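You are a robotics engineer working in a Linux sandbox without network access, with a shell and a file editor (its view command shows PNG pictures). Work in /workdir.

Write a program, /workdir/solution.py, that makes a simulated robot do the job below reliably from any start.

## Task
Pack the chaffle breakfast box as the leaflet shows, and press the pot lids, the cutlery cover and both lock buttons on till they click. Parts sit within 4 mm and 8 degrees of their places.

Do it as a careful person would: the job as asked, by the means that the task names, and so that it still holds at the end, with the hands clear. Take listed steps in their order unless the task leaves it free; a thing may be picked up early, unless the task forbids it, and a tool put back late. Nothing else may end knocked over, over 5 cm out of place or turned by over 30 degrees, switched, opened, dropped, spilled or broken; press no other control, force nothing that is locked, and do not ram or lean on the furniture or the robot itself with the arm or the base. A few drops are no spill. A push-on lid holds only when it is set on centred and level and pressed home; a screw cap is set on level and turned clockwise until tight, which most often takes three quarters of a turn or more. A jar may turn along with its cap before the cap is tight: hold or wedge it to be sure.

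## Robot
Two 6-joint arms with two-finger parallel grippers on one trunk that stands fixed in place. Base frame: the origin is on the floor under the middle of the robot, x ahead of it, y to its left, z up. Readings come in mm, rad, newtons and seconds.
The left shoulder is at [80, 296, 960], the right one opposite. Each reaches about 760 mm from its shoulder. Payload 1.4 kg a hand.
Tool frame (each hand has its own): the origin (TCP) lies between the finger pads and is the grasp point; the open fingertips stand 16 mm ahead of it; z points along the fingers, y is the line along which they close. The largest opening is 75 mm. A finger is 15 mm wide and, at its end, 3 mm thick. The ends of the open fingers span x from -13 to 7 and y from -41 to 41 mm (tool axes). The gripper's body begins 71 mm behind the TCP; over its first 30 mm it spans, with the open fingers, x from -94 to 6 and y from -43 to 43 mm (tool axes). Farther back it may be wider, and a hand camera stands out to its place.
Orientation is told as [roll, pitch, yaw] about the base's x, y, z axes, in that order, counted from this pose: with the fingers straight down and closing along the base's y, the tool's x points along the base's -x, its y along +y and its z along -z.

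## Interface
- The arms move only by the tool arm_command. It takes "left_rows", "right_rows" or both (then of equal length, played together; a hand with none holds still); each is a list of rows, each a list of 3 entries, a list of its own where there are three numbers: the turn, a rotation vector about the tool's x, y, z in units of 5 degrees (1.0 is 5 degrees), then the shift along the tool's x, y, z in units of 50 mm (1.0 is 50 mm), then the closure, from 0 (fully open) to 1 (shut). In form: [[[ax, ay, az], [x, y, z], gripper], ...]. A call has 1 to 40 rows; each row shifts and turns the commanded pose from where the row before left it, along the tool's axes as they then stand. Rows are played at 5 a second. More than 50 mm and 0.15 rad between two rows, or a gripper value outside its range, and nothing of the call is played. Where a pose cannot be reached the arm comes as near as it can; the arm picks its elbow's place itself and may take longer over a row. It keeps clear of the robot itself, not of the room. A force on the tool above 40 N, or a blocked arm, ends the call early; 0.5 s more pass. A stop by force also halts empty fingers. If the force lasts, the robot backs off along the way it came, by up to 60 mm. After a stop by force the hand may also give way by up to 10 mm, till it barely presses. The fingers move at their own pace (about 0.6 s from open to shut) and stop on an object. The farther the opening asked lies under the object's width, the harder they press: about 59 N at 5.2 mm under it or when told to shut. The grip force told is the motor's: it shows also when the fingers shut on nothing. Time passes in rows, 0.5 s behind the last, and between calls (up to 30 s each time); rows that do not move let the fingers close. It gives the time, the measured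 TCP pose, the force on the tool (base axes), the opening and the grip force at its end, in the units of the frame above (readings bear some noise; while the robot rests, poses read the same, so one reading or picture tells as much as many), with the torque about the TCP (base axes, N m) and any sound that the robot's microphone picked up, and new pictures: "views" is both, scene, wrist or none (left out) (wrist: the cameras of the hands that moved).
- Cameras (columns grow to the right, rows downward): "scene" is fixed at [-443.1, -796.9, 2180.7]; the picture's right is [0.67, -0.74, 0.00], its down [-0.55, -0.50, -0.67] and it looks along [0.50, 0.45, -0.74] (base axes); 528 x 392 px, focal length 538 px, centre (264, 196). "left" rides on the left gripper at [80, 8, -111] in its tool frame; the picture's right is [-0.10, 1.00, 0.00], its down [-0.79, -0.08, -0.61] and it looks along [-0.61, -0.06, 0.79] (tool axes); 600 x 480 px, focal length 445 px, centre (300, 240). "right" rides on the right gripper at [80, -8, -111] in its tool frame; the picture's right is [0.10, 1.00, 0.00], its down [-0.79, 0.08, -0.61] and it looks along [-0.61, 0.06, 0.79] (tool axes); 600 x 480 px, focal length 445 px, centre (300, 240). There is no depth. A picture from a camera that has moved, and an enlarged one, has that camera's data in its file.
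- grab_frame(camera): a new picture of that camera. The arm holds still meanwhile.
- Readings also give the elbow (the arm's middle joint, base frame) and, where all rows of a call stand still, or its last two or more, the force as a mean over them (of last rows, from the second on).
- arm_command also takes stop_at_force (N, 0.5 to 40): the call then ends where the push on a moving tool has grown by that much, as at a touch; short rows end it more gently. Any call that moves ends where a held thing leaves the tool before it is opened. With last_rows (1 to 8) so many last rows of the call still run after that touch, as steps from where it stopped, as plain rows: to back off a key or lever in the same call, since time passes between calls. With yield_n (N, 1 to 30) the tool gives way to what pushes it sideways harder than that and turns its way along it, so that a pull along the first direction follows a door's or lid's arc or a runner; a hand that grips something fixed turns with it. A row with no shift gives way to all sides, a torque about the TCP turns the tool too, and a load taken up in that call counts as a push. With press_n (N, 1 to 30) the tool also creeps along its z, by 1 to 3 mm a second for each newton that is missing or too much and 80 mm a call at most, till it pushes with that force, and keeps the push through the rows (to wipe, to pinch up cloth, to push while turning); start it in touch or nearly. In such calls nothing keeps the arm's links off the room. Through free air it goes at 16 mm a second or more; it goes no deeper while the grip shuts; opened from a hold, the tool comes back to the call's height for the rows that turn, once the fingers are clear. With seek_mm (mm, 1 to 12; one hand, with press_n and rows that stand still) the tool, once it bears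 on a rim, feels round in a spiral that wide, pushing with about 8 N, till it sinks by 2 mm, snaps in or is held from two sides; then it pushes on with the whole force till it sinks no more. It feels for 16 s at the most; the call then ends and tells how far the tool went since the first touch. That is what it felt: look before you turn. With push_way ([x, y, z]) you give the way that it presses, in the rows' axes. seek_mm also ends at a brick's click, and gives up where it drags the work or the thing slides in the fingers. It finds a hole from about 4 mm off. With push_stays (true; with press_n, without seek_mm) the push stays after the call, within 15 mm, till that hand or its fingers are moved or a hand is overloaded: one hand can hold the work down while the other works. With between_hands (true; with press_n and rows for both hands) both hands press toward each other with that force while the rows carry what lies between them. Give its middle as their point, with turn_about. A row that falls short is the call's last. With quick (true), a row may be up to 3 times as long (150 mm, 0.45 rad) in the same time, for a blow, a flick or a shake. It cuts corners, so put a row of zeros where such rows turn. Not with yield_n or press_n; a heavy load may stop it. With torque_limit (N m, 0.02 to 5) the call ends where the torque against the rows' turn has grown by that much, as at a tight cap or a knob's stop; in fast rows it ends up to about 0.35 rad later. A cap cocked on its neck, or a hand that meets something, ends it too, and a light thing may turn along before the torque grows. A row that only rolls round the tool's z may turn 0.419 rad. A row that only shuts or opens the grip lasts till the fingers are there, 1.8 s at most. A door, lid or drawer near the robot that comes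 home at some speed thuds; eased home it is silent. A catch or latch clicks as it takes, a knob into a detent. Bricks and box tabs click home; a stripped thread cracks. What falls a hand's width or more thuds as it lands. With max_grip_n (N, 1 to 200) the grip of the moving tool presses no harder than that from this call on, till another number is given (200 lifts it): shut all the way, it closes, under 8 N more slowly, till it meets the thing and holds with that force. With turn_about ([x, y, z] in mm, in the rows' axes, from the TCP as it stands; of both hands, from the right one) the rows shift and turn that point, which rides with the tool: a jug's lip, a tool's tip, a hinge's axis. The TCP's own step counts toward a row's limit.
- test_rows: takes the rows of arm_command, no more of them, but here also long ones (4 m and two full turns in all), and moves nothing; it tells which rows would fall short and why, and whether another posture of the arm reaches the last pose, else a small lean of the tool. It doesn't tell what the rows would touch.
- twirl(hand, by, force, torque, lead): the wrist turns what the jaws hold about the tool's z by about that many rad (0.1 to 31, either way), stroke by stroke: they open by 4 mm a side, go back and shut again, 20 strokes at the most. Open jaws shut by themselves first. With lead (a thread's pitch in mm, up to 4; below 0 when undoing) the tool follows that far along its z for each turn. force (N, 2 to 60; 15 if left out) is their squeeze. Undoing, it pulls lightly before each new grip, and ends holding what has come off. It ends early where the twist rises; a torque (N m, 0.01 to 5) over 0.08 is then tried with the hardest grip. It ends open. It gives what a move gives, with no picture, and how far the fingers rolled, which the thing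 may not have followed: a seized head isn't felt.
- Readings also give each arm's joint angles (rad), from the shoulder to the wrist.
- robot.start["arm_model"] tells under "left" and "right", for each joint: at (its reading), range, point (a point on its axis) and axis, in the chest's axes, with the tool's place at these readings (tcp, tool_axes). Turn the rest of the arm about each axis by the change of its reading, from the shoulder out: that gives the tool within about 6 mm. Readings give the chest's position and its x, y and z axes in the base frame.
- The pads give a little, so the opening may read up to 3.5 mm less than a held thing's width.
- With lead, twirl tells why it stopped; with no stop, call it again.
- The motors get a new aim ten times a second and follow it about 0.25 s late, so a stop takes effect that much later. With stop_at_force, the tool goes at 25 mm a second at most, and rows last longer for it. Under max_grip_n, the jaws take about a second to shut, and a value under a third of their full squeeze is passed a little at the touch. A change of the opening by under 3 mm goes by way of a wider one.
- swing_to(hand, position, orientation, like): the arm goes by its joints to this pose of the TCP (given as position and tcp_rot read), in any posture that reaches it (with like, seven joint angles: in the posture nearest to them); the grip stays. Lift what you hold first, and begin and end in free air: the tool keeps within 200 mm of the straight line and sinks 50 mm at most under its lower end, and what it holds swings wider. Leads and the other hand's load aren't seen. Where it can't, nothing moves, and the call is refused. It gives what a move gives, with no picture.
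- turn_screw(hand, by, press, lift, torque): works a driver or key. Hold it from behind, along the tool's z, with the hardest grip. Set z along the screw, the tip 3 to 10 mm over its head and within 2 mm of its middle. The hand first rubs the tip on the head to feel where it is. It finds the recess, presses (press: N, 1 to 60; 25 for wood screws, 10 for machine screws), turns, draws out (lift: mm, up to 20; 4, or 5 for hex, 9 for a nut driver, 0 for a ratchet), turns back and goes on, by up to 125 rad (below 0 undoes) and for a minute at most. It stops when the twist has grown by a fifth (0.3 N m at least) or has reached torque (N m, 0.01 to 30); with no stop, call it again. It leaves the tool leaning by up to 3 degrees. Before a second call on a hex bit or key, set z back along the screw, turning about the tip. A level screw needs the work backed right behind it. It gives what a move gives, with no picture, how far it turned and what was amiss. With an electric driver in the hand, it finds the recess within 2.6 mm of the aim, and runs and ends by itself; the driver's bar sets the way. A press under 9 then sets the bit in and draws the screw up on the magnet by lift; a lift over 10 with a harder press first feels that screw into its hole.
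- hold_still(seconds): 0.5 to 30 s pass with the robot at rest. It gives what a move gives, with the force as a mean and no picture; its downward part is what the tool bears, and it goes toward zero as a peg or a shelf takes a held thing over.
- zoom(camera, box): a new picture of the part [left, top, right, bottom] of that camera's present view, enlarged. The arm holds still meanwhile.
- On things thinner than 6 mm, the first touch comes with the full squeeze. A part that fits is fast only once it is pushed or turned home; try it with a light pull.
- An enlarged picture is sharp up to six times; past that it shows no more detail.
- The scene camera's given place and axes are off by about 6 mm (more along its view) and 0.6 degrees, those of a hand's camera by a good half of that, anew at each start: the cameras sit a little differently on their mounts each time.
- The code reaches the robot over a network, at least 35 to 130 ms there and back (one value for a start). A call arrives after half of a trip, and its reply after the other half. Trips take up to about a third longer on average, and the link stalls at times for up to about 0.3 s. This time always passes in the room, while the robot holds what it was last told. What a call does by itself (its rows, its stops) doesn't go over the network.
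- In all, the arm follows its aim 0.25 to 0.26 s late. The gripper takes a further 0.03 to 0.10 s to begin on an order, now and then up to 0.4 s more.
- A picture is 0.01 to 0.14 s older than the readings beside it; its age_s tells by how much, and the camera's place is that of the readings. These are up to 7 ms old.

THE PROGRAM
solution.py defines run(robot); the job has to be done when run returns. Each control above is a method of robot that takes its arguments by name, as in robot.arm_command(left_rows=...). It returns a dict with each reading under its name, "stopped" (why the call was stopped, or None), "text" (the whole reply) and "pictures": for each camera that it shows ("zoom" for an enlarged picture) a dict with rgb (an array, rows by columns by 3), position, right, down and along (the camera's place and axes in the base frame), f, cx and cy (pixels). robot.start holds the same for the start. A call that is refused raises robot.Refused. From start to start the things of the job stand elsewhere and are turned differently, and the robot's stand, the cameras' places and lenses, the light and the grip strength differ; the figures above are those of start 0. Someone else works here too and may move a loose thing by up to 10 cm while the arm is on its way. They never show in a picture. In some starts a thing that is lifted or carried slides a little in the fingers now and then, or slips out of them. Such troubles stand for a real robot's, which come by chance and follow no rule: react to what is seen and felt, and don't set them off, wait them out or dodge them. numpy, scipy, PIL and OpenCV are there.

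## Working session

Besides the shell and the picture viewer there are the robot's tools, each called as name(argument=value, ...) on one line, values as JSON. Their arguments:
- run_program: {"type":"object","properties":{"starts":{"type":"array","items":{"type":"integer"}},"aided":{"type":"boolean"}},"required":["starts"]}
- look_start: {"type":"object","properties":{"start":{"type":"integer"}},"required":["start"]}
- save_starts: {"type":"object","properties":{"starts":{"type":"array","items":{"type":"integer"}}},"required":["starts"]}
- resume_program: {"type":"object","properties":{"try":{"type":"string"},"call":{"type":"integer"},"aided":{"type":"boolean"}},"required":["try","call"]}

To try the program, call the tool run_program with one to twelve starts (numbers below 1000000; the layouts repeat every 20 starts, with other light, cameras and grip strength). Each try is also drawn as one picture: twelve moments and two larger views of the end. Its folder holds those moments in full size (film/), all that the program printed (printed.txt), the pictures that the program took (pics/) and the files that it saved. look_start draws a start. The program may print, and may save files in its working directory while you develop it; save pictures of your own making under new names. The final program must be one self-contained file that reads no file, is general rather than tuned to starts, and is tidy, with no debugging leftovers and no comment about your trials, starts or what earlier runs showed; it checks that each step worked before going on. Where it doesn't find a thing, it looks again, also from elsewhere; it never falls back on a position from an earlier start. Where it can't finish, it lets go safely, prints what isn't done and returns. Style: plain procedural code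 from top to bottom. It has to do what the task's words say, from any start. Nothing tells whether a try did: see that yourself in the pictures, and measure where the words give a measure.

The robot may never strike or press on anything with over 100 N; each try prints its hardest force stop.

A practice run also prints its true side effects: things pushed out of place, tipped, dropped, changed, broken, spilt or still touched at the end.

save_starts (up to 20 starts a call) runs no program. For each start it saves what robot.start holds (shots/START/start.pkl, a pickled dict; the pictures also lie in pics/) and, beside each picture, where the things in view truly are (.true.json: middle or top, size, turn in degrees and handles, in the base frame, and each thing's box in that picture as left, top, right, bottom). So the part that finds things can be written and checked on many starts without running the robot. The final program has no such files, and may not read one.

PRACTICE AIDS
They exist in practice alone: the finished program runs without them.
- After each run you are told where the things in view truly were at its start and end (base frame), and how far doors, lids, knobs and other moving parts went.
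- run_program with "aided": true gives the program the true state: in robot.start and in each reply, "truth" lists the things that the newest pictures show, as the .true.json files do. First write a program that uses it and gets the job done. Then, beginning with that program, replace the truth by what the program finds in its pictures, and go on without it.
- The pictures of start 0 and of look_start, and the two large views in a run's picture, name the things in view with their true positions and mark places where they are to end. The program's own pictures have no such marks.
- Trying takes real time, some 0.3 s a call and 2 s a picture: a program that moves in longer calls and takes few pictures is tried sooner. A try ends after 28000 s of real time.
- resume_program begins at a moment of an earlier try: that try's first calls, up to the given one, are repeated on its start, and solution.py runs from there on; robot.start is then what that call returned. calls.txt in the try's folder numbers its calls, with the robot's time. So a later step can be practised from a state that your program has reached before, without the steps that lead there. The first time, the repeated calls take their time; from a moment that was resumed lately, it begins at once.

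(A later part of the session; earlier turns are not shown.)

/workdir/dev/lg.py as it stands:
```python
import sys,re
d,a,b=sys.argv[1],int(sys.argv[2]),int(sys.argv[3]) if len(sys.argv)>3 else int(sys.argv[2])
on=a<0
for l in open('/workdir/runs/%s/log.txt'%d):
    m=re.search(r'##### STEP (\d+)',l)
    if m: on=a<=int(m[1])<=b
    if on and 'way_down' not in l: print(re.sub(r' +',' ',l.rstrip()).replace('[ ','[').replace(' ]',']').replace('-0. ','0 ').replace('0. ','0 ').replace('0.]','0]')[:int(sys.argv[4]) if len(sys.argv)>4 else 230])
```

```bash
cd /workdir; cat dev/dm.py; python3 dev/dm.py 030_start34:87,88,89,90,96,107,123,126; cat src/b_models.py | sed -n 19,126p
```

```text
import sys,cv2,numpy as np
ims=[]
for a in sys.argv[1:]:
    d,ns=a.split(':')
    for n in ns.split(','):
        im=cv2.imread('/workdir/runs/%s/dbg/%03d.jpg'%(d,int(n)))
        if im is None: print('none',d,n); continue
        im=cv2.resize(im,(480,384),interpolation=cv2.INTER_AREA); cv2.putText(im,d[-6:]+':'+n,(4,16),0,0.55,(0,255,255),2); ims.append(im)
c=3 if len(ims)!=4 else 2
while len(ims)%c: ims.append(0*ims[0])
cv2.imwrite('/tmp/m.png',np.vstack([np.hstack(ims[i:i+c]) for i in range(0,len(ims),c)]))
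    hull = np.vstack(pieces)
    size, middle = np.ptp(hull, axis=0), (hull.min(0) + hull.max(0)) / 2
    alike = about(2, np.array([0, np.pi] if flip and spin != 2 else [0.]))
    if spin is not None:
        alike = (alike[:, None] @ shift(*middle) @ about(spin, np.arange(0, 360, 5) * DEG) @ shift(*-middle)).reshape(-1, 4, 4)
    rests = about(0, np.array([0., *lying]) * DEG) @ shift(*-middle)
    rests[:, 2, 3] -= apply(rests, hull)[..., 2].min(1)
    few = hull[np.unique((hull @ (directions(-3, -1, 0, 1, 3) / size).T).argmax(0))]
    cloud = np.vstack([few] + [(few + np.roll(few, k, 0)) / 2 for k in (1, 3)])
    return {'colour': colour, 'sign': (colour, 0.5), 'solids': [solid(corners, -0.3) for corners in pieces], 'hull': few, 'cloud': cloud,
            'outlines': [(corners, colour) for corners in pieces] + [(corners, None) for corners in lines],
            'size': size, 'middle': middle, 'spin': spin, 'flip': flip and spin != 2, 'alike': alike, 'rests': rests, **more}


def tub(a, b, r, heights):
    return np.vstack([disc(r, heights, n=12) + [x, y, 0] for x in (a - r, r - a) for y in (b - r, r - b)])


def slot(x, y, length, gap, thick, top, foot=3.):
    """Two ribs with chamfered tops, running along x."""
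    section = [(0, foot), (thick, foot), (thick, top), (thick - 0.4, top), (0, top - 3.7)]
    return [np.array([(x + e * length / 2, y + s * (gap / 2 + v), z) for e in (1, -1) for v, z in section]) for s in (1, -1)]


def turned(profile, n=32):
    """A round body from pairs of radius and height."""
    return np.vstack([disc(r, (z,), n=n) for r, z in profile])


FLOOR, RIM = 3., 61.2
CHAFFLE_ROWS, SAUSAGE_ROWS, DIVIDER_ROWS = (26, -2, -30, -58), (-27.7, -62), (48, -5)
RINGS, RING_ROW, PINS = (29.7, 81.7), 38.3, (-123.3, 123.3)


def box_kind():
    a, b, wall = 111., 82.8, 2.5
    ribs = [rib for y in CHAFFLE_ROWS for rib in slot(-55.2, y, 50.2, 15.5, 2.4, 18)]
    ribs += [rib for y in SAUSAGE_ROWS for rib in slot(55.2, y, 40, 22.5, 2.4, 11.9)]
    for s, y in zip((-1, 1), DIVIDER_ROWS):
        ribs += slot(s * 17, y, 18, 4.3, 2.6, 17.4) + slot(s * (a - wall - 3.1), y, 6.2, 4.3, 2.6, 54.8)
        ribs += [rib[:, [1, 0, 2]] for rib in slot(s * (b - wall - 3.1), 0, 6.2, 4.3, 2.6, 54.8)]
    tabs = [rounded(block(s * (a - 1), s * 133, -12.4, 12.4, 54.4, 59.8), 1.2) for s in (1, -1)]
    pins = [turned([(3, RIM), (3, 73.7), (1.4, 76.6)], 12) + [x, 0, 0] for x in PINS]
    rings = [disc(23.3, (FLOOR, 10.1), x, RING_ROW) for x in RINGS]
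    walls = [block(-a + 2, a - 2, s * (b - wall), s * (b - 0.2), 0.5, RIM - 0.3) for s in (1, -1)]
    walls += [block(s * (a - wall), s * (a - 0.2), -b + 2, b - 2, 0.5, RIM - 0.3) for s in (1, -1)]
    profile = ((1.9, 0), (0.6, 0.6), (0, 1.9), (0, RIM - 1.3), (0.4, RIM - 0.4), (1.3, RIM))
    outlines = [(np.vstack([tub(a - k, b - k, 5.5 - k, (z,)) for k, z in profile]), 'white'), (tub(a - 2.15, b - 2.15, 4, (RIM - 0.4,)), None)]
    outlines += list(zip(rings + tabs, ('orange', 'pale blue', 'white', 'white'))) + [(c, None) for c in pins + ribs]
    return kind('white', walls + ribs + tabs + pins + [block(-a + 2, a - 2, -b + 2, b - 2, 0.5, FLOOR - 0.5)],
                outlines=outlines, hull=block(-a, a, -b, b, 0, RIM))


def divider(length):
    return np.vstack([block(-length / 2, length / 2, -1.5, 1.5, 3, 54), block(3 - length / 2, length / 2 - 3, -1.5, 1.5, 0, 0)])


def chaffle_kind():
    a = np.linspace(0, np.pi, 17)
    body = np.vstack([np.c_[r * np.cos(a), np.full(17, y), r * np.sin(a)] for r, y in ((44.1, -6.4), (46.4, -2.8), (46.4, 2.8), (44.1, 6.4))])
    return kind('golden', [body], lying=[90], outlines=[(body, 'warm')])


def sausage_kind():
    profile = [(r, s * x) for s in (1, -1) for r, x in ((9.9, 37.5), (7.5, 44), (2.9, 46.3))]
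    return kind('brown', [turned(profile, 16)[:, ::-1] + [0, 0, 9.7]], spin=0)


def lid_kind():
    tabs = [block(s * 110.3, s * 134, -13.6, 13.6, 0, 4.9) for s in (1, -1)]
    plate, tray = block(-110.8, 110.8, -82.7, 82.7, 0, 4.2), block(-77.7, 77.7, -24.8, 24.8, 4.2, 16.7)
    walls = [block(-77.7, 77.7, y - 1.3, y + 1.3, 4.2, 16.7) for y in (-23.5, 0, 23.5)]
    walls += [block(s * 75.1, s * 77.7, -24.8, 24.8, 4.2, 16.7) for s in (1, -1)]
    lines = [tray, tray[1::2]] + [disc(4.1, (4.9,), x) for x in PINS] + [panel(-75.1, 75.1, s * 1.3, s * 22.2, 16.7) for s in (1, -1)]
    return kind('teal', [plate] + tabs + walls, outlines=[(c, 'teal') for c in [plate] + tabs] + [(c, None) for c in lines], hull=plate)


def cutlery_kind(colour, head):
    pieces = [rounded(block(-69.5, 19.5, -3.9, 3.9, 1.5, 7.5), 1.5), block(20, 37, -3.2, 3.2, 0.3, 4), head]
    return kind(colour, pieces, flip=False, hull=block(-71, 71, -5.4, 5.4, 0, 8))


def rack_kind():
    ribs = [rib for y in (-48, -16, 16, 48) for rib in slot(0, y, 60, 16, 2.5, 22, 6)]
    base = block(-50.5, 50.5, -63, 63, 0, 6)
    return kind('white', [base] + ribs, outlines=[(base, 'white')] + [(rib, None) for rib in ribs], sign=('white', 0.25))


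BEARERS = ('rack', 'board', 'stand', 'lid', 'cover')
STAND = [block(-60, 60, -48, 48, 0, 8)] + [rib for y in (-32, 0, 32) for rib in slot(0, y, 83, 4, 4, 24, 8)]
IN_STAND = [('long divider', shift(0, 32, 8)), ('short divider', shift(0, 0, 8)), ('short divider', shift(0, -32, 8))]
KINDS = {
    'box': box_kind(), 'rack': rack_kind(), 'stand': kind('wood', STAND, outlines=[(STAND[0], 'wood')]),
    'board': kind('wood', [block(-57, 57, -44, 44, 0, 9)]),
    'long divider': kind('green', [divider(157)], lying=[90], outlines=[(divider(157), 'greenish')]),
    'short divider': kind('green', [divider(103)], lying=[90], outlines=[(divider(103), 'greenish')]),
    'dividers': kind('green', [divider(length) + [0, y, 8] for length, y in ((157, 32), (103, 0), (103, -32))], flip=False),
    'sausage': sausage_kind(), 'chaffle': chaffle_kind(), 'lid': lid_kind(),
    'ice pack': kind('blue', [rounded(block(-41.7, 41.7, -7.6, 7.6, 4.3, 48.7), 4.3)], lying=[90]),
    'syrup pot': kind('warm', [disc(19.1, (0, 37.6))], [disc(17.7, (37.6,))], spin=2, full=True),
    'cheese pot': kind('pale', [disc(19.1, (0, 37.6))], [disc(17.7, (37.6,))], spin=2, full=True, sign=('white', 0.85)),
    'pot lid': kind('green', [turned([(22.6, 0), (22.6, 9), (22, 10.7)])], spin=2),
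    'button': kind('red', [turned([(10, 0), (10, 12.4), (9.55, 14.3)], 24)], spin=2),
    'fork': cutlery_kind('yellow', block(35.3, 71, -9, 9, 0.5, 3.5)),
    'spoon': cutlery_kind('orange', disc(1, (1.5, 4.5)) * [18, 9, 1] + [53, 0, 0]),
    'cover': kind('white', [block(-81.8, 81.8, -28.6, 28.6, 0, 11.6)])}
KINDS['dividers']['rests'] = np.eye(4)[None]
```

View /tmp/m.png

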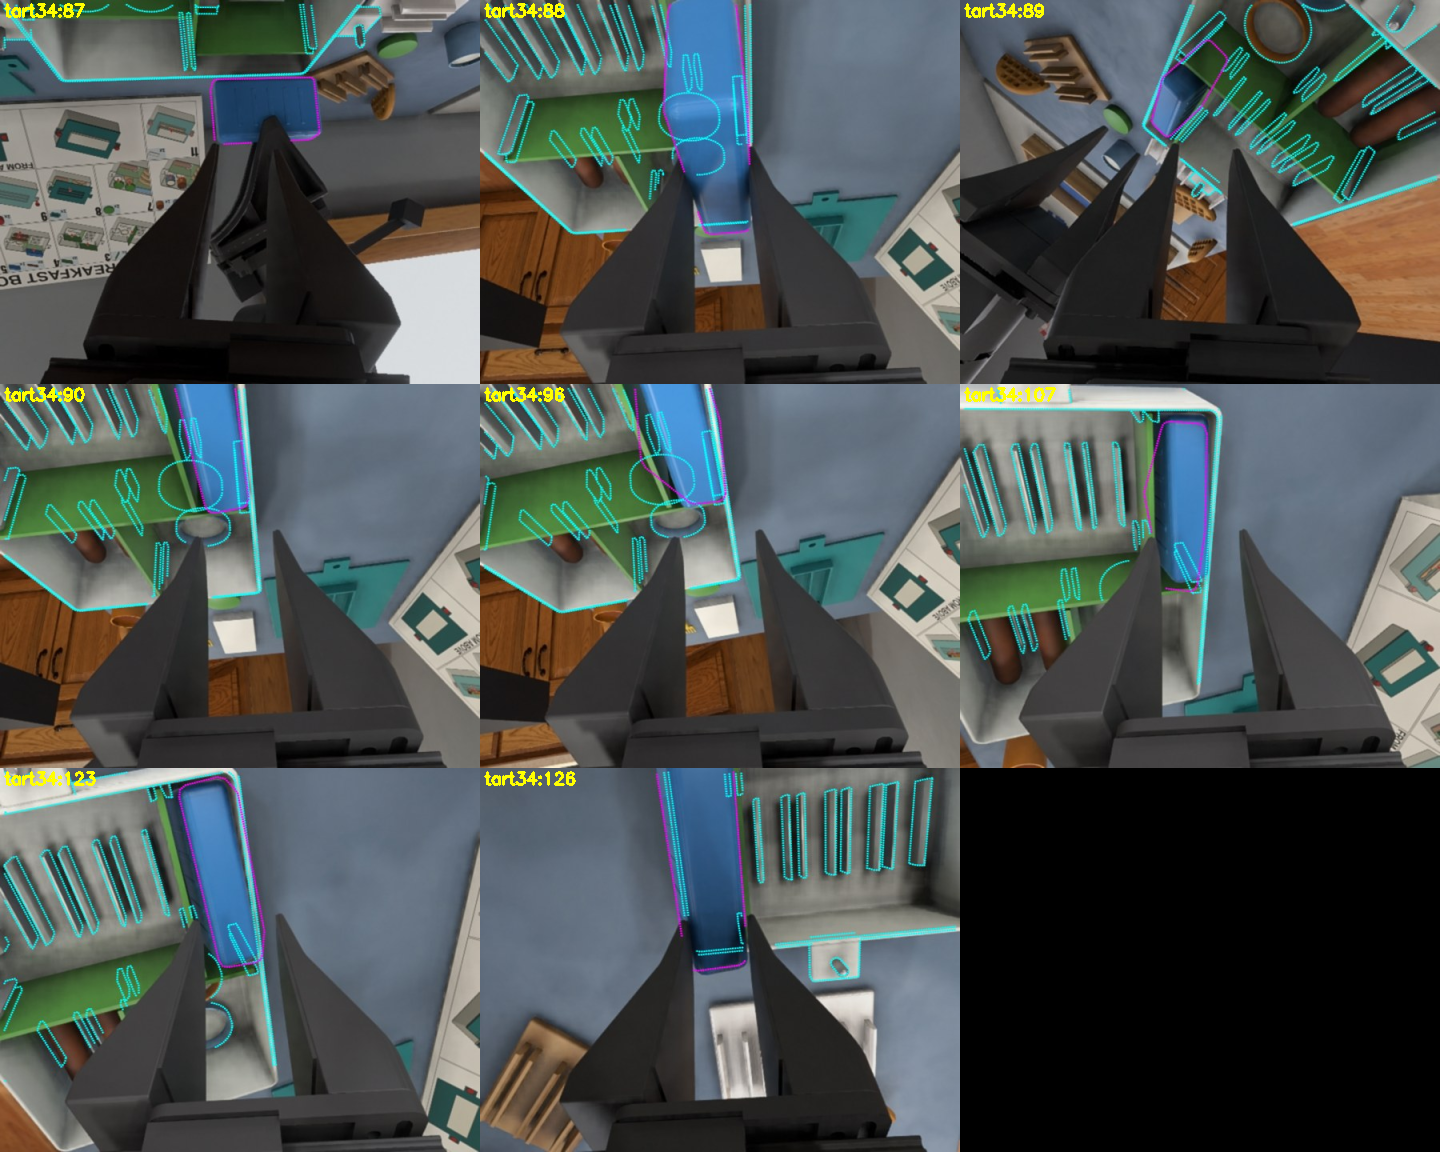

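```bash
cd /workdir; sed -n 1,262p src/h_grips.py
```

```text
# ---------------------------------------------------------------- choosing grips

PAD = np.array([(x, 0, z) for z in np.arange(14, -11, -2.5) for x in np.arange(3, max(-13, 0.92 * z - 19), -2.5)])
FACE_CENTRE = np.array([100, 70])


def pinch(width, corners, enough, frame=np.eye(4), merit=0.):
    """Two opposite faces of a part, across the y of a frame; enough is the area (mm2) that holds well."""
    face = np.zeros(2 * FACE_CENTRE[::-1], np.float32)
    cv2.fillConvexPoly(face, cv2.convexHull(np.round(corners + FACE_CENTRE).astype(np.int32)), 1)
    return dict(width=width, face=cv2.blur(face, (3, 3)), points=cv2.findNonZero(face)[:, 0] - FACE_CENTRE,
                enough=enough, frame=frame, merit=merit)


def area(x0, x1, z0, z1):
    return block(x0, x1, 0, 0, z0, z1)[:, ::2]


def lying_pinch(height, length, thick):
    """Across the height of a plate that has fallen over."""
    return pinch(height, area(-length / 2, length / 2, -thick / 2, thick / 2), 10 * thick, shift(z=height / 2) @ about(0, np.pi / 2), -1.)


PINCHES = {
    'long divider': [pinch(3, area(-77, 77, 2, 53), 200), lying_pinch(54, 150, 6)],
    'short divider': [pinch(3, area(-50, 50, 2, 53), 200), lying_pinch(54, 96, 6)],
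    'chaffle': [pinch(12.8, 43 * np.c_[np.cos(np.linspace(0, np.pi)), np.sin(np.linspace(0, np.pi))], 170), lying_pinch(46.4, 12, 9)],
    'ice pack': [pinch(24, area(-41, 41, 5, 50), 120), lying_pinch(53, 80, 13)],
    'sausage': [pinch(19.8, area(-36, 36, 8, 12), 50)],
    'syrup pot': [pinch(38.2, area(-2, 2, 1, 37), 70)], 'cheese pot': [pinch(38.2, area(-2, 2, 1, 37), 70)],
    'pot lid': [pinch(45.2, area(-2, 2, 1, 9), 32)], 'button': [pinch(20, area(-2, 2, 1, 12), 42)],
    'fork': [pinch(10.8, area(-65, 18, 2, 8), 50)], 'spoon': [pinch(10.8, area(-65, 18, 2, 8), 50)],
    'cover': [pinch(57.2, area(-78, 78, 1, 11), 90)],
    'lid': [pinch(49.6, area(-75, 75, 5, 16), 100)] + [pinch(2.6, area(-40, 40, 5, 16), 100, shift(y=y), -2.) for y in (-23.5, 23.5)],
    'box': [pinch(9.5, area(-4.7, 4.7, 25, 54), 130, shift(y=s * 78.1)) for s in (1, -1)]
    + [pinch(2.5, area(30 * e, 95 * e, 30, 61), 220, shift(y=s * 81.5)) for s in (1, -1) for e in (1, -1)]}
SLANTED = {'long divider': 1., 'short divider': 1., 'chaffle': 1.2, 'ice pack': 1.2, 'sausage': 0.8,
           'lid': 0.3, 'cover': 0.15, 'fork': 0.4, 'spoon': 0.4}
DROPS = {'sausage': (0, 8), 'ice pack': (0, 26), 'fork': (6, 11), 'spoon': (6, 11), 'chaffle': (0, 8)}
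RELEASE = {'fork': 3, 'spoon': 3}
LEVEL_MERIT = np.array([-np.inf, 0, 1.4, 2.3, 2.8, 3.])
HOVER = 45.


def shape_grips(name, which, tools):
    """Centres tool poses, in the part's frame, between the faces of their pinches and tells how well they hold.

    A tool may come at a slant; 'grip' is its pose once the part has turned into the fingers.
    A grip is 'sound' if the part may be lifted with it.
    """
    count = len(tools)
    out = dict(which=which, tool=tools.copy(), grip=tools.copy(), sound=np.zeros(count, bool),
               span=np.zeros(count), width=np.zeros(count), mark=np.zeros(count))
    for k, faces in enumerate(PINCHES[name]):
        these = which == k
        local = inverse(faces['frame']) @ tools[these]
        pads, sign = apply(local, PAD), np.sign(local[:, 1, 1])
        across = local[:, :3, 1] * sign[:, None]
        reaches, areas, middle = [], [], 0
        for s in (1, -1):
            way = (s * faces['width'] / 2 - pads[..., 1]) / across[:, 1:2]
            hits = pads[..., ::2] + way[..., None] * across[:, None, ::2]
            touch = lookup(faces['face'], hits + FACE_CENTRE)
            reaches.append(np.where(touch > 0.3, s * way, -200).max(1, initial=-200))
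            areas.append(touch.sum(1) * 6.25)
            middle = middle + (touch * hits[..., 0]).sum(1) / (2 * touch.sum(1) + 1e-6)
        local[:, :3, 3] += across * (reaches[0] - reaches[1])[:, None] / 2
        slant, hold = np.arccos(np.minimum(across[:, 1], 1)), np.minimum(*areas) / faces['enough']
        square = screw(np.c_[0 * across, unit(np.cross(across, [0, 1, 0])) * slant[:, None]]) @ local
        square[:, :3, 3] = local[:, :3, 3] * [1, 0, 1]
        lever = abs(middle - apply(inverse(faces['frame']), [KINDS[name]['middle']])[0, 0])
        out['tool'][these], out['grip'][these] = faces['frame'] @ local, faces['frame'] @ square
        out['span'][these], out['width'][these] = sum(reaches), faces['width']
        out['sound'][these] = (hold > 0.6) & (slant < (0.08 if 'divider' in name else 0.22))
        out['mark'][these] = np.where((hold > 0.25) & (slant < SLANTED.get(name, 0) + 0.01),
                                      faces['merit'] + 4 * np.minimum(hold, 1) - lever / 30 - 3 * slant, -np.inf)
    return out


def some_of(table, rows):
    return {key: column[rows] for key, column in table.items()}


def together(*tables):
    return {key: np.concatenate([table[key] for table in tables]) for key in tables[0]}


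def best_of(table, count=None):
    order = np.argsort(-table['mark'])
    return some_of(table, order[np.isfinite(table['mark'][order])][:count])


def spots_on(name, which):
    """Poses on the upper faces of pinches."""
    spots = np.zeros((len(which), 4, 4))
    for k, faces in enumerate(PINCHES[name]):
        x, z = faces['points'][RANDOM.integers(len(faces['points']), size=(2, (which == k).sum()))].T
        spots[which == k] = faces['frame'] @ shift(x[:, 0], 0, z.max(1))
    return spots


def pad_spots(count):
    return shift(*-PAD[RANDOM.integers(len(PAD) // 2, size=count)].T)


def square_grips(name, count):
    """Grips that come square to the faces."""
    which = RANDOM.integers(len(PINCHES[name]), size=count)
    turns = about(1, np.pi + RANDOM.uniform(-1.3, 1.3, count) * RANDOM.choice([0.3, 1], count)) @ about(2, RANDOM.choice([0, np.pi], count))
    return shape_grips(name, which, spots_on(name, which) @ turns @ pad_spots(count))


def slanting_grips(hand, part, count=20000):
    """Grips that come from where the arm can reach."""
    name, away, batches = part['kind'], (centre_of(part) - shoulder(hand))[:2], []
    least = np.arcsin(np.clip((norm(away) - 600) / 240, 0, 0.75))
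    while len(batches) < 15 and sum(np.isfinite(batch['mark']).sum() for batch in batches) < 1500:
        which = RANDOM.integers(len(PINCHES[name]), size=count)
        yaw, lean, roll = RANDOM.uniform([-1.3, least, -2.1], [1.3, 1.3, 2.1], (count, 3)).T
        yaw = np.arctan2(away[1], away[0]) + yaw * RANDOM.choice([0.4, 1], count)
        tools, spots = about(2, yaw) @ about(1, -lean) @ about(2, roll) @ about(1, np.pi), part['pose'] @ spots_on(name, which)
        tools[:, :3, 3] = spots[:, :3, 3]
        good = np.flatnonzero(abs((tools[:, :3, 1] * spots[:, :3, 1]).sum(1)) > np.cos(SLANTED[name]))
        tools, which = tools[good] @ pad_spots(len(good)), which[good]
        good = np.flatnonzero(tools[:, 2, 3] + (tools[:, 2, :3] @ np.vstack(BODY + CAMERA).T).min(1) > TABLE + 2)
        good = good[comfort(hand, tools[good]) > 0][:3000]
        batches.append(shape_grips(name, which[good], inverse(part['pose']) @ tools[good]))
    return together(*batches)


def comfort(hand, tools, q=None):
    """How easily the arm takes tool poses: 1 with room to spare, below 0 where it cannot."""
    q = solve_joints(hand, tools) if q is None else q
    reach = 516 * (np.cos(0.09) - np.cos((np.nan_to_num(q[..., 2]) - 0.24) / 2))
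    return np.minimum(np.minimum(joint_room(hand, q) / 0.15, reach / 20), 1)


def rate(hand, tools, openings, worth, maps, lift):
    """Marks for tool poses at which to take or leave a part, coming from and going to a height above."""
    shape = tools.shape[:-2]
    tools, openings, worth = tools.reshape(-1, 4, 4), np.broadcast_to(openings, shape).ravel(), np.broadcast_to(worth, shape).ravel()
    marks, worth = np.full(len(tools), -np.inf), worth - np.arccos(np.clip(-tools[:, 2, 2], -1, 1)) ** 2
    some = np.flatnonzero(np.isfinite(worth) & (tools[:, 2, 2] < -0.25))
    for height in (lift, 0):
        q = solve_joints(hand, shift(z=height) @ tools[some])
        ease = comfort(hand, None, q)
        worth[some] += ease
        some, q = some[ease > 0.1], q[ease > 0.1]
    marks[some] = worth[some] + LEVEL_MERIT[clearance(tools[some], openings[some], maps)] - 0.12 * abs(q - true_joints(hand))[:, 5]
    cramped = (norm((tools[some, :3, 3] - shoulder(hand))[:, :2]) < 370) | (tools[some, 0] @ [86, 0, -120, 1] < 215) | (tools[some, 0, 3] < 290)
    cramped &= np.isfinite(marks[some])
    marks[some[cramped][body_gap(hand, q[cramped]) < 0]] = -np.inf
    for tool in ARMS[hand]['shunned']:
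        marks[some] -= 2 * np.exp(-(norm(tools[some, :2, 3] - tool[:2, 3]) / 40) ** 2 - ((tools[some, :3, :3] - tool[:3, :3]) ** 2).sum((1, 2)) / 0.3)
    return marks.reshape(shape)


def spin_of(name, numbers):
    """Turns about a part's spin axis, chosen by numbers from 0 to 1."""
    shape = KINDS[name]
    angles = {2: 2 * np.pi * numbers, 0: 0.7 * (2 * numbers - 1) * abs(2 * numbers - 1), None: 0 * numbers}[shape['spin']]
    return shift(*shape['middle']) @ about(shape['spin'] or 0, angles) @ shift(*-shape['middle'])


def taking(part, maps):
    """The task of picking a part up. A way of doing it: the spin of the grip about the part, and the opening."""
    name, spares = part['kind'], (5, 7) if part.get('on') is WORLD['box'] else (7, 29)

    def tools_for(grips, ways):
        return (part['pose'] @ spin_of(name, ways[:, 0]) @ grips['tool'][:, None],
                np.minimum(grips['span'][:, None] + np.interp(ways[:, 1], (0, 1), spares), FULL_OPENING))

    def judge(hand, grips, ways):
        tools, openings = tools_for(grips, ways)
        tipping = abs((part['pose'] @ (grips['tool'] - grips['grip']))[:, 2, 1:2])
        return rate(hand, tools, openings, -(6 if 'divider' in name else 0 if name == 'sausage' else 3) * tipping - openings / 60, maps, HOVER)
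    return dict(key='take', judge=judge, tools=tools_for, size=2, count=4 if KINDS[name]['spin'] is None else 40)


def seating(part, seat, maps):
    """The task of setting a part into its seat. A way of doing it: its spin, its end for end, the height to let go from."""
    name, lift = part['kind'], max(25., TABLE + RIM + 14 - seat[2, 3])

    def drop_for(ways):
        return np.interp(ways[:, 2], (0.23, 1), DROPS.get(name, (0, 0)))

    def poses_for(ways):
        return seat @ about(2, np.pi * (ways[:, 1] > 0.5) * KINDS[name]['flip']) @ spin_of(name, ways[:, 0])

    def judge(hand, grips, ways):
        tools = shift(z=drop_for(ways)) @ poses_for(ways) @ grips['grip'][:, None]
        worth = -0.15 * drop_for(ways) - 3 * (ways[:, 1] > 0.5) * (name == 'lid')
        return rate(hand, tools, grips['width'][:, None] + (0 if name in RELEASE else 4), worth, maps, lift)
    return dict(key='leave', judge=judge, drop=drop_for, poses=poses_for, size=3, lift=lift,
                count=40 if KINDS[name]['spin'] is not None else 12 if name in DROPS else 4)


def parking(part, maps, hands, reserved=()):
    """The task of standing a part on a free spot within reach of one of the hands. A way of doing it: turn and place."""
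    shape, here = KINDS[part['kind']], centre_of(part)[:2]
    taken = np.where(WORLD['table'], maps[0], 2 * TABLE)
    stamp(taken, reserved)
    room = cv2.distanceTransform((taken < TABLE + 2).astype(np.uint8), cv2.DIST_L2, 3)
    spots = np.argwhere(room[::5, ::5] > 16 + shape['size'][1] / 2) * 5 + ORIGIN
    spots = spots[np.argsort(np.min([np.maximum(norm(spots - shoulder(h)[:2]), 480) for h in hands], 0) + norm(spots - here) / 5)[:2500]]

    def poses_for(ways):
        x, y = spots[(ways[:, 1] % 1 * len(spots)).astype(int)].T
        return shift(x, y, TABLE) @ about(2, 2 * np.pi * ways[:, 0])

    def judge(hand, grips, ways):
        poses = poses_for(ways)
        free = room[cells(apply(poses, shape['cloud']))].min(1)
        far = np.min([norm(poses[:, :2, 3] - shoulder(h)[:2]) for h in hands], 0)
        worth = np.where(free > 14, np.minimum(free, 35) / 12 - 3, -np.inf) - np.maximum(far - 480, 0) / 30 - norm(poses[:, :2, 3] - here) / 400
        return rate(hand, poses @ grips['grip'][:, None], grips['width'][:, None] + 10, worth, maps, HOVER)
    return dict(key='leave', judge=judge, drop=lambda ways: 0 * ways[:, 0], poses=poses_for, size=2, lift=HOVER, count=240)


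def with_task(hand, grips, task, known=None, more=1):
    """The grips that serve for a task as well, each with its best way of doing it; known ways are varied."""
    count = task['count'] * more
    ways = (RANDOM.permuted(np.indices((count, task['size']))[0], axis=0) + RANDOM.random((count, task['size']))) / count
    if known is not None:
        varied = known[RANDOM.integers(len(known), size=count // 3)]
        ways = np.vstack([known[:2], varied + RANDOM.normal(size=varied.shape) * RANDOM.choice([0.015, 0.1], varied.shape), ways[:count // 4 + 1]])
    marks = task['judge'](hand, grips, ways)
    return best_of({**grips, 'mark': grips['mark'] + marks.max(1), task['key']: ways[marks.argmax(1)]})


def improved(hand, name, grips, tasks, rounds=3):
    """Of the grips and of variations of the best, those that serve for all the tasks, the best first."""
    grips = best_of(grips)
    for task in tasks:
        grips = with_task(hand, grips, task)
    for turn in range(rounds if len(grips['mark']) else 0):
        parents = some_of(grips, (RANDOM.random(200) ** 2 * min(len(grips['mark']), 16)).astype(int))
        slanting = abs(parents['tool'] - parents['grip']).max((1, 2)) > 0.005
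        moves = RANDOM.normal(size=(200, 6)) * [5, 0, 3, 0.1, 0.16, 0.1] * RANDOM.choice([0.25, 1], (200, 1)) * 0.8 ** turn
        moves[~slanting, 3::2] = 0
        children = shape_grips(name, parents['which'], parents['tool'] @ screw(moves))
        children = best_of(some_of(children, children['sound'] >= parents['sound']))
        for task in tasks:
            children = with_task(hand, children, task, grips[task['key']][:8])
        grips = best_of(together(grips, children))
    return grips


def top_mark(grips):
    return grips['mark'].max(initial=-np.inf)


def sound_first(grips):
    return some_of(grips, grips['sound']) if grips['sound'].any() else grips


def picks(hand, part, maps):
    """The ways for a hand to get hold of a part, the best first; only the sound ones if there are any."""
    name, task = part['kind'], taking(part, maps)
    grips = sound_first(improved(hand, name, square_grips(name, 300 if KINDS[name]['spin'] is not None else 1500), [task]))
```

```bash
cd /workdir; cat src/i_observing.py | sed -n '1,/^def find_anyhow/p'
```

```text
# ---------------------------------------------------------------- close looks

def follow(part, pose):
    """Gives a part a new pose; what sits on it goes along."""
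    for rider in PARTS:
        if rider.get('on') is part:
            follow(rider, pose @ inverse(part['pose']) @ rider['pose'])
    part['pose'] = pose


def update_held():
    for hand, arm in ARMS.items():
        if arm['part']:
            arm['part']['pose'] = tool_pose(hand) @ arm['part']['grasp']


def around(part, without=()):
    """The solids of the other parts that may hide it."""
    return solids_of(near(centre_of(part), [p for p in PARTS if p['pose'] is not None and not any(p is w for w in (part, *without))], 200))


def resting(part, mm=2., degrees=2., loose=0.4):
    """The prior for a part that stands on something; loose is how far its height and lean may differ."""
    if part.get('on') and part['on']['kind'] == 'stand':
        return prior_at(part['pose'], np.zeros(3), part['pose'], mm, 0.8, loose, 6, loose / 2, 0.8)
    return prior_at(part['pose'], KINDS[part['kind']]['middle'], np.eye(4), mm, mm, loose, loose / 2, loose / 2, degrees)


def gripped(part, mm=1.5, degrees=1.5):
    """The prior for a part between the fingers."""
    return prior_at(part['pose'], inverse(part['grasp'])[:3, 3], tool_pose(part['hand']), mm, 0.8, mm, 1.2, degrees, 1.2)


def bearers(base):
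    """A part and what it sits on, with their priors, from the bottom up; one that has been packed starts from its seat."""
    if base is None:
        return []
    if base.get('done'):
        follow(base, base['on']['pose'] @ base['seat'])
    spreads = {'box': (1.5, 0.6, 0.2), 'stand': (1.5, 2, 0.1), 'lid': (0.7, 0.4, 0.3)}.get(base['kind'], (1.5, 2))
    return bearers(base.get('on')) + [(base, resting(base, *spreads))]


def seen_as(part):
    """The shape by which a part is best seen, and the solids that may hide it. The stand's dividers and the box's lid count with it."""
    these = [rider for rider in riders(part) if part['kind'] == 'stand' or rider['kind'] == 'lid' and rider.get('done')]
    return with_riders(part, these), around(part, these + [top for rider in these for top in riders(rider)])


def fit_part(part, views, prior, reaches=(10, 7, 5, 3, 2, 2), start=None):
    shape, others = seen_as(part)
    return track(shape, part['pose'] if start is None else start, views, prior, reaches, others, part['pose'])


def fit_widely(part, views, prior, pose):
    """Fits a part that is expected at a pose, from several starts if the first fit is poor."""
    shape, others = seen_as(part)
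    enough, gain = (0.68, 0.12) if part['kind'] == 'box' else (0.82, 0.08)
    best = first = track(shape, pose, views, prior, (10, 7, 5, 3, 2, 2), others)
    for move in np.kron(np.eye(6)[[3, 1, 0, 5][('divider' not in part['kind']):]], [[1], [-1]]) * [3 + 0.06 * shape['size'][0], 4, 0, 0.17, 0, 0.06]:
        if best[2] > enough or first[3] <= 25:
            break
        fit = track(shape, pose @ screw(move), views, prior, (13, 9, 6, 4, 2, 2), others, pose)
        if fit[2] > max(best[2], first[2] + gain, 0.5) and fit[3] > 0.6 * first[3]:
            best = fit
    return best


def observe(views, things):
    """Corrects the poses of parts by what the hands see from where they stand.

    Each part comes with its prior, which holds it to the one before it if it sits on that.
    Returns for each hand what leads from its computed pose to its true one, and for each part
    the share of its outline that was found (not a number where too little of it is in sight to tell).
    """
    update_held()
    n, hands, supports, move = 6 * len(things), list(SIDE), [], np.eye(4)
    H = block_diag(np.zeros((n, n)), *[np.linalg.inv(spread_at(tool_pose(h), 0.8, 0.2)) for h in hands])
    g, floor = np.zeros(n + 12), np.linalg.inv(weights(0.15, 0.15, 0.15, 0.1, 0.1, 0.1))
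    for k, (part, prior) in enumerate(things):
        local, own, borne = adjoint(inverse(part['pose'])), np.eye(6, n + 12, 6 * k), k > 0 and part.get('on') is things[k - 1][0]
        J = own - local @ adjoint(part['on']['pose']) @ np.eye(6, n + 12, 6 * k - 6) if borne else own
        H, move = H + J.T @ prior @ J, move if borne else np.eye(4)
        pose, _, support, count, evidence = fit_widely(part, views, prior, move @ part['pose'])
        supports.append(support if count > 25 else np.nan)
        if support > 0.35:
            move, offset = pose @ inverse(part['pose']), unscrew(inverse(part['pose']) @ pose)
            for view, information, pull in evidence:
                J = own + sum(sign * local @ np.eye(6, n + 12, n + 6 * hands.index(h)) for h, sign in ((part['hand'], 1), (view['hand'], -1)) if h)
                term = np.linalg.solve(np.eye(6) + information @ floor, np.c_[information, pull + information @ offset])
                H, g = H + J.T @ term[:, :6] @ J, g + J.T @ term[:, 6]
    steps = np.linalg.solve(H, g).reshape(-1, 6)
    for (part, _), pose in zip(things, [part['pose'] @ screw(step) for (part, _), step in zip(things, steps)]):
        follow(part, pose)
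        if part['hand']:
            part['grasp'] = inverse(tool_pose(part['hand'])) @ pose
    tools = {h: tool_pose(h) for h in hands}
    return {h: tools[h] @ screw(adjoint(inverse(tools[h])) @ step) @ inverse(tools[h]) for h, step in zip(hands, steps[-2:])}, supports


def riders(part):
    return [other for other in PARTS if other.get('on') is part and other['pose'] is not None]


def with_riders(part, these=None):
    """The shape of a part together with all that sits on it, or with these of its riders."""
    shape = dict(KINDS[part['kind']])
    for rider in riders(part) if these is None else these:
        M, more = inverse(part['pose']) @ rider['pose'], with_riders(rider)
        shape.update(outlines=shape['outlines'] + [(apply(M, corners), colour) for corners, colour in more['outlines']],
                     solids=shape['solids'] + moved(M, more['solids']), colour=shape['colour'] + '+' + more['colour'],
                     **{key: np.vstack([shape[key], apply(M, more[key])]) for key in ('hull', 'cloud')})
    return shape


def lowest(part):
    return lowest(part['on']) if part.get('on') else part


def find_again(part, views, reach=20):
    """Finds a part that has been pushed by about so far, with what sits on it; tells whether it did."""
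    shape, middle = with_riders(part), centre_of(part)
    others = solids_of([p for p in near(middle, standing([part]), 200) if lowest(p) is not part and lowest(part) is not p])
    x, y, yaw = (RANDOM.normal(size=(50 * reach, 3)) * [reach, reach, 0.35] * RANDOM.choice([0.3, 1], (50 * reach, 3))).T
    poses = shift(middle[0] + x, middle[1] + y, middle[2]) @ about(2, yaw) @ shift(*-middle) @ part['pose']
    spread = adjoint(inverse(part['pose']) @ shift(*middle))[:, [0, 1, 5]] * [5, 5, 0.07]
    hunted = hunt(shape, poses, views, [hunting_maps(view, shape, others) for view in views], spread, rounds=4)[0]
    fits = []
    for pose in [*hunted[:12:4], *poses[np.argsort(np.hypot(x, y) + 60 * abs(yaw))[:600:50]]]:
        prior = prior_at(pose, shape['middle'], np.eye(4), 12, 12, 0.2, 0.05, 0.05, 12)
        fits.append(track(shape, pose, views, prior, (18, 12, 8, 5, 3, 2, 2), others))
        if fits[-1][2] > 0.7 and fits[-1][3] > 40:
            break
    pose, _, support, count, _ = max(fits, key=lambda fit: fit[2] * min(fit[3], 40))
    found = support > (0.42 if part['kind'] == 'stand' else 0.55) and count > 25
    if found:
        follow(part, pose)
    return found


def find_in_hand(part, views, enough=0.7):
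    """Whether a part is seen between the fingers; finds it there if it has slid or turned."""
    update_held()
    shape, tool = KINDS[part['kind']], tool_pose(part['hand'])
    loose = prior_at(part['pose'], inverse(part['grasp'])[:3, 3], tool, 12, 1.2, 12, 2, 20, 2)
    unmoved, best = fit_part(part, views, gripped(part)), fit_part(part, views, loose, (16, 12, 8, 5, 3, 2, 2))
    if max(unmoved[2], best[2]) < enough:
        moves = RANDOM.normal(size=(1200, 6)) * [9, 0.5, 9, 0.02, 0.3, 0.02] * RANDOM.choice([0.4, 1, 2], (1200, 1))
        starts, spread = tool @ screw(moves) @ part['grasp'], adjoint(inverse(part['grasp'])) * [4, 0.5, 4, 0.02, 0.1, 0.02]
        hunted = hunt(shape, starts, views, [hunting_maps(view, shape) for view in views], spread)[0]
        for start in [*hunted[:9:3], *starts[abs(moves[:, 4]) < 0.25][:10 * len(views)]]:
            best = max(best, fit_part(part, views, loose, (16, 12, 8, 5, 3, 2, 2), start), key=lambda fit: fit[2] * min(fit[3], 40))
            if best[2] > enough + 0.05:
                break
    if best[2] > max(unmoved[2] + (0.04 if len(views) > 1 else 0.2), 0.48):
        part['grasp'] = inverse(tool) @ best[0]
    return max(unmoved[2], best[2]) > 0.48


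def watch(hand, points, busy, hiding):
    """A picture of points from beside the other arm, which takes the given joint angles meanwhile; none if it cannot be had."""
    maps, other, middle = relief(), OTHER[hand], points.mean(0)
    q = np.vstack([true_joints(hand), camera_choices(hand, middle, (200, 450), maps)])
    for angles in busy:
        q = q[arm_gap(hand, q, angles) > 38]
    if not len(q):
        return []
    seen, rays = in_sight(hand, q, points)
    across = norm(np.cross(unit(rays.mean(1)), unit(middle - (tool_pose(other) @ mount(other))[:3, 3])))
    sideways = abs(unit(rays.mean(1)) @ tool_pose(other)[:3, 1])
    marks = 0.7 * across + 0.5 * sideways - norm(rays.mean(1)) / 400 - 0.15 * effort(hand, q) + 0.2 * (effort(hand, q) == 0)
    some = np.argsort(-marks - 3 * seen.mean(1) + RANDOM.normal(size=len(q)) * 0.3 * (effort(hand, q) > 0))[:60]
    solids = hiding + arm_solids(other, links(other, true_joints(other)), ARMS[other]['opening'])
    shown = [(seen[k] & ~hidden(points, points[0] - rays[k, 0], solids)).mean() for k in some]
    q = q[some[np.argsort(-marks[some] - 3 * np.array(shown))]]
    if effort(hand, q[0]) == 0:
        return [take(hand)]
    try:
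        return [look_from(hand, q, maps)]
    except Setback:
        return []


def table_corners():
    return [f(np.argwhere(WORLD['table']), 0) + ORIGIN for f in (np.min, np.max)]


def look_ahead(hand, part, tool, maps):
    """A picture of a part, not too flat, from a pose that differs no more than need be from that of a tool."""
    moves = RANDOM.normal(size=(900, 6)) * [40, 40, 25, 0.25, 0.25, 0.25] * np.linspace(0, 1.8, 900)[:, None]
    turns = screw(moves * [0, 0, 0, 1, 1, 1])
    q = solve_joints(hand, shift(*(tool[:3, 3] + moves[:, :3]).T) @ turns @ shift(*-tool[:3, 3]) @ tool)
    good = np.flatnonzero(joint_room(hand, q) > 0.004)
    good = good[(headroom(hand, q[good], maps) > 3.9) & (body_gap(hand, q[good]) > 0)]
    if not len(good):
        return take(hand)
    points = apply(part['pose'], KINDS[part['kind']]['cloud']) + [0, 0, 1]
    seen, rays = in_sight(hand, q[good], points)
    marks = 1.5 * np.minimum(-unit(rays.mean(1))[:, 2], 0.45) - norm(moves[good] / [400, 400, 400, 2.5, 2.5, 2.5])
    some, others = np.argsort(-marks - np.minimum(seen.mean(1), 0.75))[:150:3], around(part)
    shown = np.array([(seen[k] & ~hidden(points, points[0] - rays[k, 0], others)).mean() for k in some])
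    return look_from(hand, q[good[some[np.argsort(-marks[some] - np.minimum(shown, 0.75))]]], maps)


def over_box(point, margin=0):
    return (abs(apply(inverse(WORLD['box']['pose']), [point])[0, :2]) < np.array([111, 83]) + margin).all()


def find_anyhow(name, views, low, high):
```

```bash
cd /workdir; python3 dev/lg.py 030_start79 4 4 200 | head -40; python3 dev/lg.py 030_start79 1 1 180 | grep -v settle | tail -32
```

```text
 779.5 c491 p112 ##### STEP 4 sausage
 779.5 c491 p112 grab left sausage [453. 237. 757.] mark 14.79 which 0 span 20 lean1 roll1 at [8. 0 23.] slant [0 0 0]
 787.8 c494 p113 observe sausage s0.95 d[-0.5 -0.7 0.3 0 -0.4 -0.9] warp [0 -0.1 0.1 0 0 -0]
 791.2 c497 p113 lower -> [7.1 0] left 0.66 F [0 0 2.] xy [1.2 -0.4]
 793.7 c500 p113 settle -> [1.3 -0.5 0.6]
 795.3 c501 p113 grab -> opening 19.30
 796.8 c503 p114 set_down left sausage [393. -90 743.] drop 6.60 lean12 roll12
 800.2 c505 p114 TEXT stopped in row 11 (left hand): the held thing left the tool; the commanded pose is now the measured one
 803.9 c506 p114 recover !!! the left arm stopped: stopped in row 11 (left hand): the held thing left the tool; the commanded pose is now the measured one [0.7, 17.2]
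 806.2 c508 p114 look_for sausage
 819.4 c518 p119 look_for -> [482. 82. 757.] [-0.08 0 1.]
 819.4 c518 p119 seat_error -> sausage [90.8 171.5 4.2] 11.06
 819.4 c518 p119 grab left sausage [482. 82. 757.] mark 9.43 which 0 span 20 lean12 roll0 at [-28. 0 21.] slant [0 0 0]
 825.7 c521 p120 observe sausage s0.28 d[0 0 0 0 0 0] warp [0 0 0 0 0 -0]
 825.7 c521 p120 recover !!! the sausage is not where it was [26.8, 17.2]
 827.4 c522 p120 look_for sausage
 837.8 c532 p125 look_for -> [479. 81. 756.] [-0.08 -0.01 1.]
 837.8 c532 p125 seat_error -> sausage [88.7 170 2.7] 8.02
 837.8 c532 p125 grab left sausage [479. 81. 756.] mark 10.50 which 0 span 20 lean7 roll0 at [-35. 0 22.] slant [0 0 0]
 843.3 c535 p126 observe sausage s0.25 d[0 0 0 0 0 0] warp [0 0 0 0 0 0]
 843.3 c535 p126 recover !!! the sausage is not where it was [31.4, 17.2]
 843.3 c535 p126 look_for sausage
 853.3 c545 p131 look_for -> [477. 80 756.] [0.09 0 1.]
 853.3 c545 p131 seat_error -> sausage [86.2 169.6 3.1] 6.42
 853.3 c545 p131 grab left sausage [477. 80 756.] mark 11.28 which 0 span 20 lean22 roll0 at [28. 0 23.] slant [0 0 0]
 859.0 c548 p132 observe sausage s0.29 d[0 0 0 0 0 0] warp [0 0 0 0 0 -0]
 859.0 c548 p132 recover !!! the sausage is not where it was [31.4, 17.2]
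 859.0 c548 p132 look_for sausage
 873.0 c559 p137 look_for -> [481. 83. 759.] [0.11 0 0.99]
 873.0 c559 p137 seat_error -> sausage [90.4 172.7 5.8] 13.53
 873.0 c559 p137 grab left sausage [481. 83. 759.] mark 11.31 which 0 span 20 lean19 roll0 at [27. 0 20] slant [0 0 0]
 880.5 c562 p138 observe sausage s0.29 d[0 0 0 0 0 0] warp [0 0 0 0 0 0]
 880.5 c562 p138 recover !!! the sausage is not where it was [27.6, 17.2]
 880.5 c562 p138 look_for sausage
 890.8 c572 p143 look_for -> [485. 83. 758.] [-0.1 0 0.99]
 890.8 c572 p143 seat_error -> sausage [93.9 172.4 5.5] 17.57
 890.8 c572 p143 grab left sausage [485. 83. 758.] mark 10.80 which 0 span 20 lean11 roll0 at [-33. 0 21.] slant [0 0 0]
 900.3 c575 p144 observe sausage s0.29 d[0 0 0 0 0 0] warp [0 0 0 0 0 0]
 900.3 c575 p144 GIVING UP STEP 4 the sausage is not where it was
 909.9 c581 p144 === CHECKPOINT step 5 call 581 cpu 131 rss 349 04:16
 509.4 c311 p77 ##### STEP 1 short divider
 509.4 c311 p77 grab left short divider [718. 98. 774.] mark 6.00 which 0 span 3 lean63 roll7 at [-36. 0 48.] slant [0 0 0]
 517.0 c314 p78 observe stand s0.34 d[-0.2 0.5 0 0 0 -1.3] short divider s0.55 d[-1.2 0.6 0 15.4 0.1 -1.5] warp [-0.1 -0.1 0 0 0 -0]
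 517.0 c314 p78 recover !!! the short divider is not where it was [27.5, 6.0]
 517.0 c314 p78 look_for stand
 549.5 c328 p84 find_again -> stand True [715. 98. 752.] -50.14
 549.5 c328 p84 refit_riders -> (np.False_, 8) (np.False_, 8)
 549.5 c328 p84 look_for -> [715. 98. 752.] [0 0 1.]
 549.5 c328 p84 grab left short divider [710 94. 774.] mark 13.31 which 0 span 3 lean56 roll8 at [-16. 0 51.] slant [0 0 -0]
 560.5 c331 p85 observe stand s0.76 d[0.3 -0.2 0 0 0 -0.1] short divider s0.92 d[1. -0.6 0 -0.6 0 -0.1] warp [0 0.1 -0.1 -0.1 0 0.1]
 567.8 c337 p85 lower -> [8.8 0] left -0.83 F [-2. 1. 0] xy [-0.5 0.8]
 570.4 c340 p85 grab -> opening 2.10
 572.0 c342 p86 set_down left short divider [477. 14. 743.] drop 0.00 lean56 roll0
 584.1 c346 p88 observe box s0.74 d[-0.2 -0.7 0 0 0 -0.2] short divider s0.91 d[-0.5 -0.2 0.3 0.1 -0.3 0] warp [0.1 -0.5 -0.4 0 0 0]
 595.0 c357 p88 lower -> [56. 51. 37.4 23.8 10.1 -3.5] left -1.28 F [0 2. 5.] xy [-0.1 -0.1]
 598.5 c362 p90 observe box s0.80 d[-0.1 -0.1 -0.1 0 0 -0.1] short divider s0.96 d[3.9 -0.1 -0.2 0.1 0 0.1] warp [-0.3 -0.7 -0.7 0 0 -0.1]
 598.5 c362 p90 seat_error -> short divider [-0.5 -4. -0.1] 0.24
 598.5 c362 p90 recover !!! the short divider sits askew [6.0, 6.0]
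 603.9 c363 p90 grab left short divider [476. 10 770] mark 14.86 which 0 span 3 lean16 roll0 at [-4. 0 42.] slant [0 0 0]
 616.1 c367 p91 observe box s0.78 d[1.1 0.3 0 0 0 0.1] short divider s0.72 d[1.6 -0.4 0 -0.2 0 -0.2] warp [0.3 -0.1 -0.1 0.1 0 -0]
 622.8 c373 p91 lower -> [19.4 9.7 0] left -1.53 F [2. 0 1.] xy [-0.8 0.5]
 624.6 c375 p91 grab -> opening 2.20
 626.6 c377 p92 set_down left short divider [476. 13. 743.] drop 0.00 lean16 roll0
 632.8 c381 p94 observe box s0.78 d[-0.4 0.3 0 0.1 0 -0] short divider s0.92 d[-3.4 -0.3 0.2 -0.1 0.1 0.1] warp [0.1 -0.4 0.1 0.2 0 0.1]
 646.6 c395 p94 lower -> [56. 51. 37.4 23.8 10.1 -3.5] left -0.11 F [2. -3. 3.] xy [0 -0.2]
 649.8 c400 p96 observe box s0.75 d[0.3 0.1 0 0 0 -0] short divider s0.84 d[2.1 0.3 0.2 -0.1 0 0.1] warp [0.4 -0.3 -0.2 0.1 0.1 0.1]
 649.8 c400 p96 seat_error -> short divider [0.1 -1.8 0.2] 0.20
 652.1 c401 p96 === CHECKPOINT step 2 call 401 cpu 84 rss 320 04:10
```

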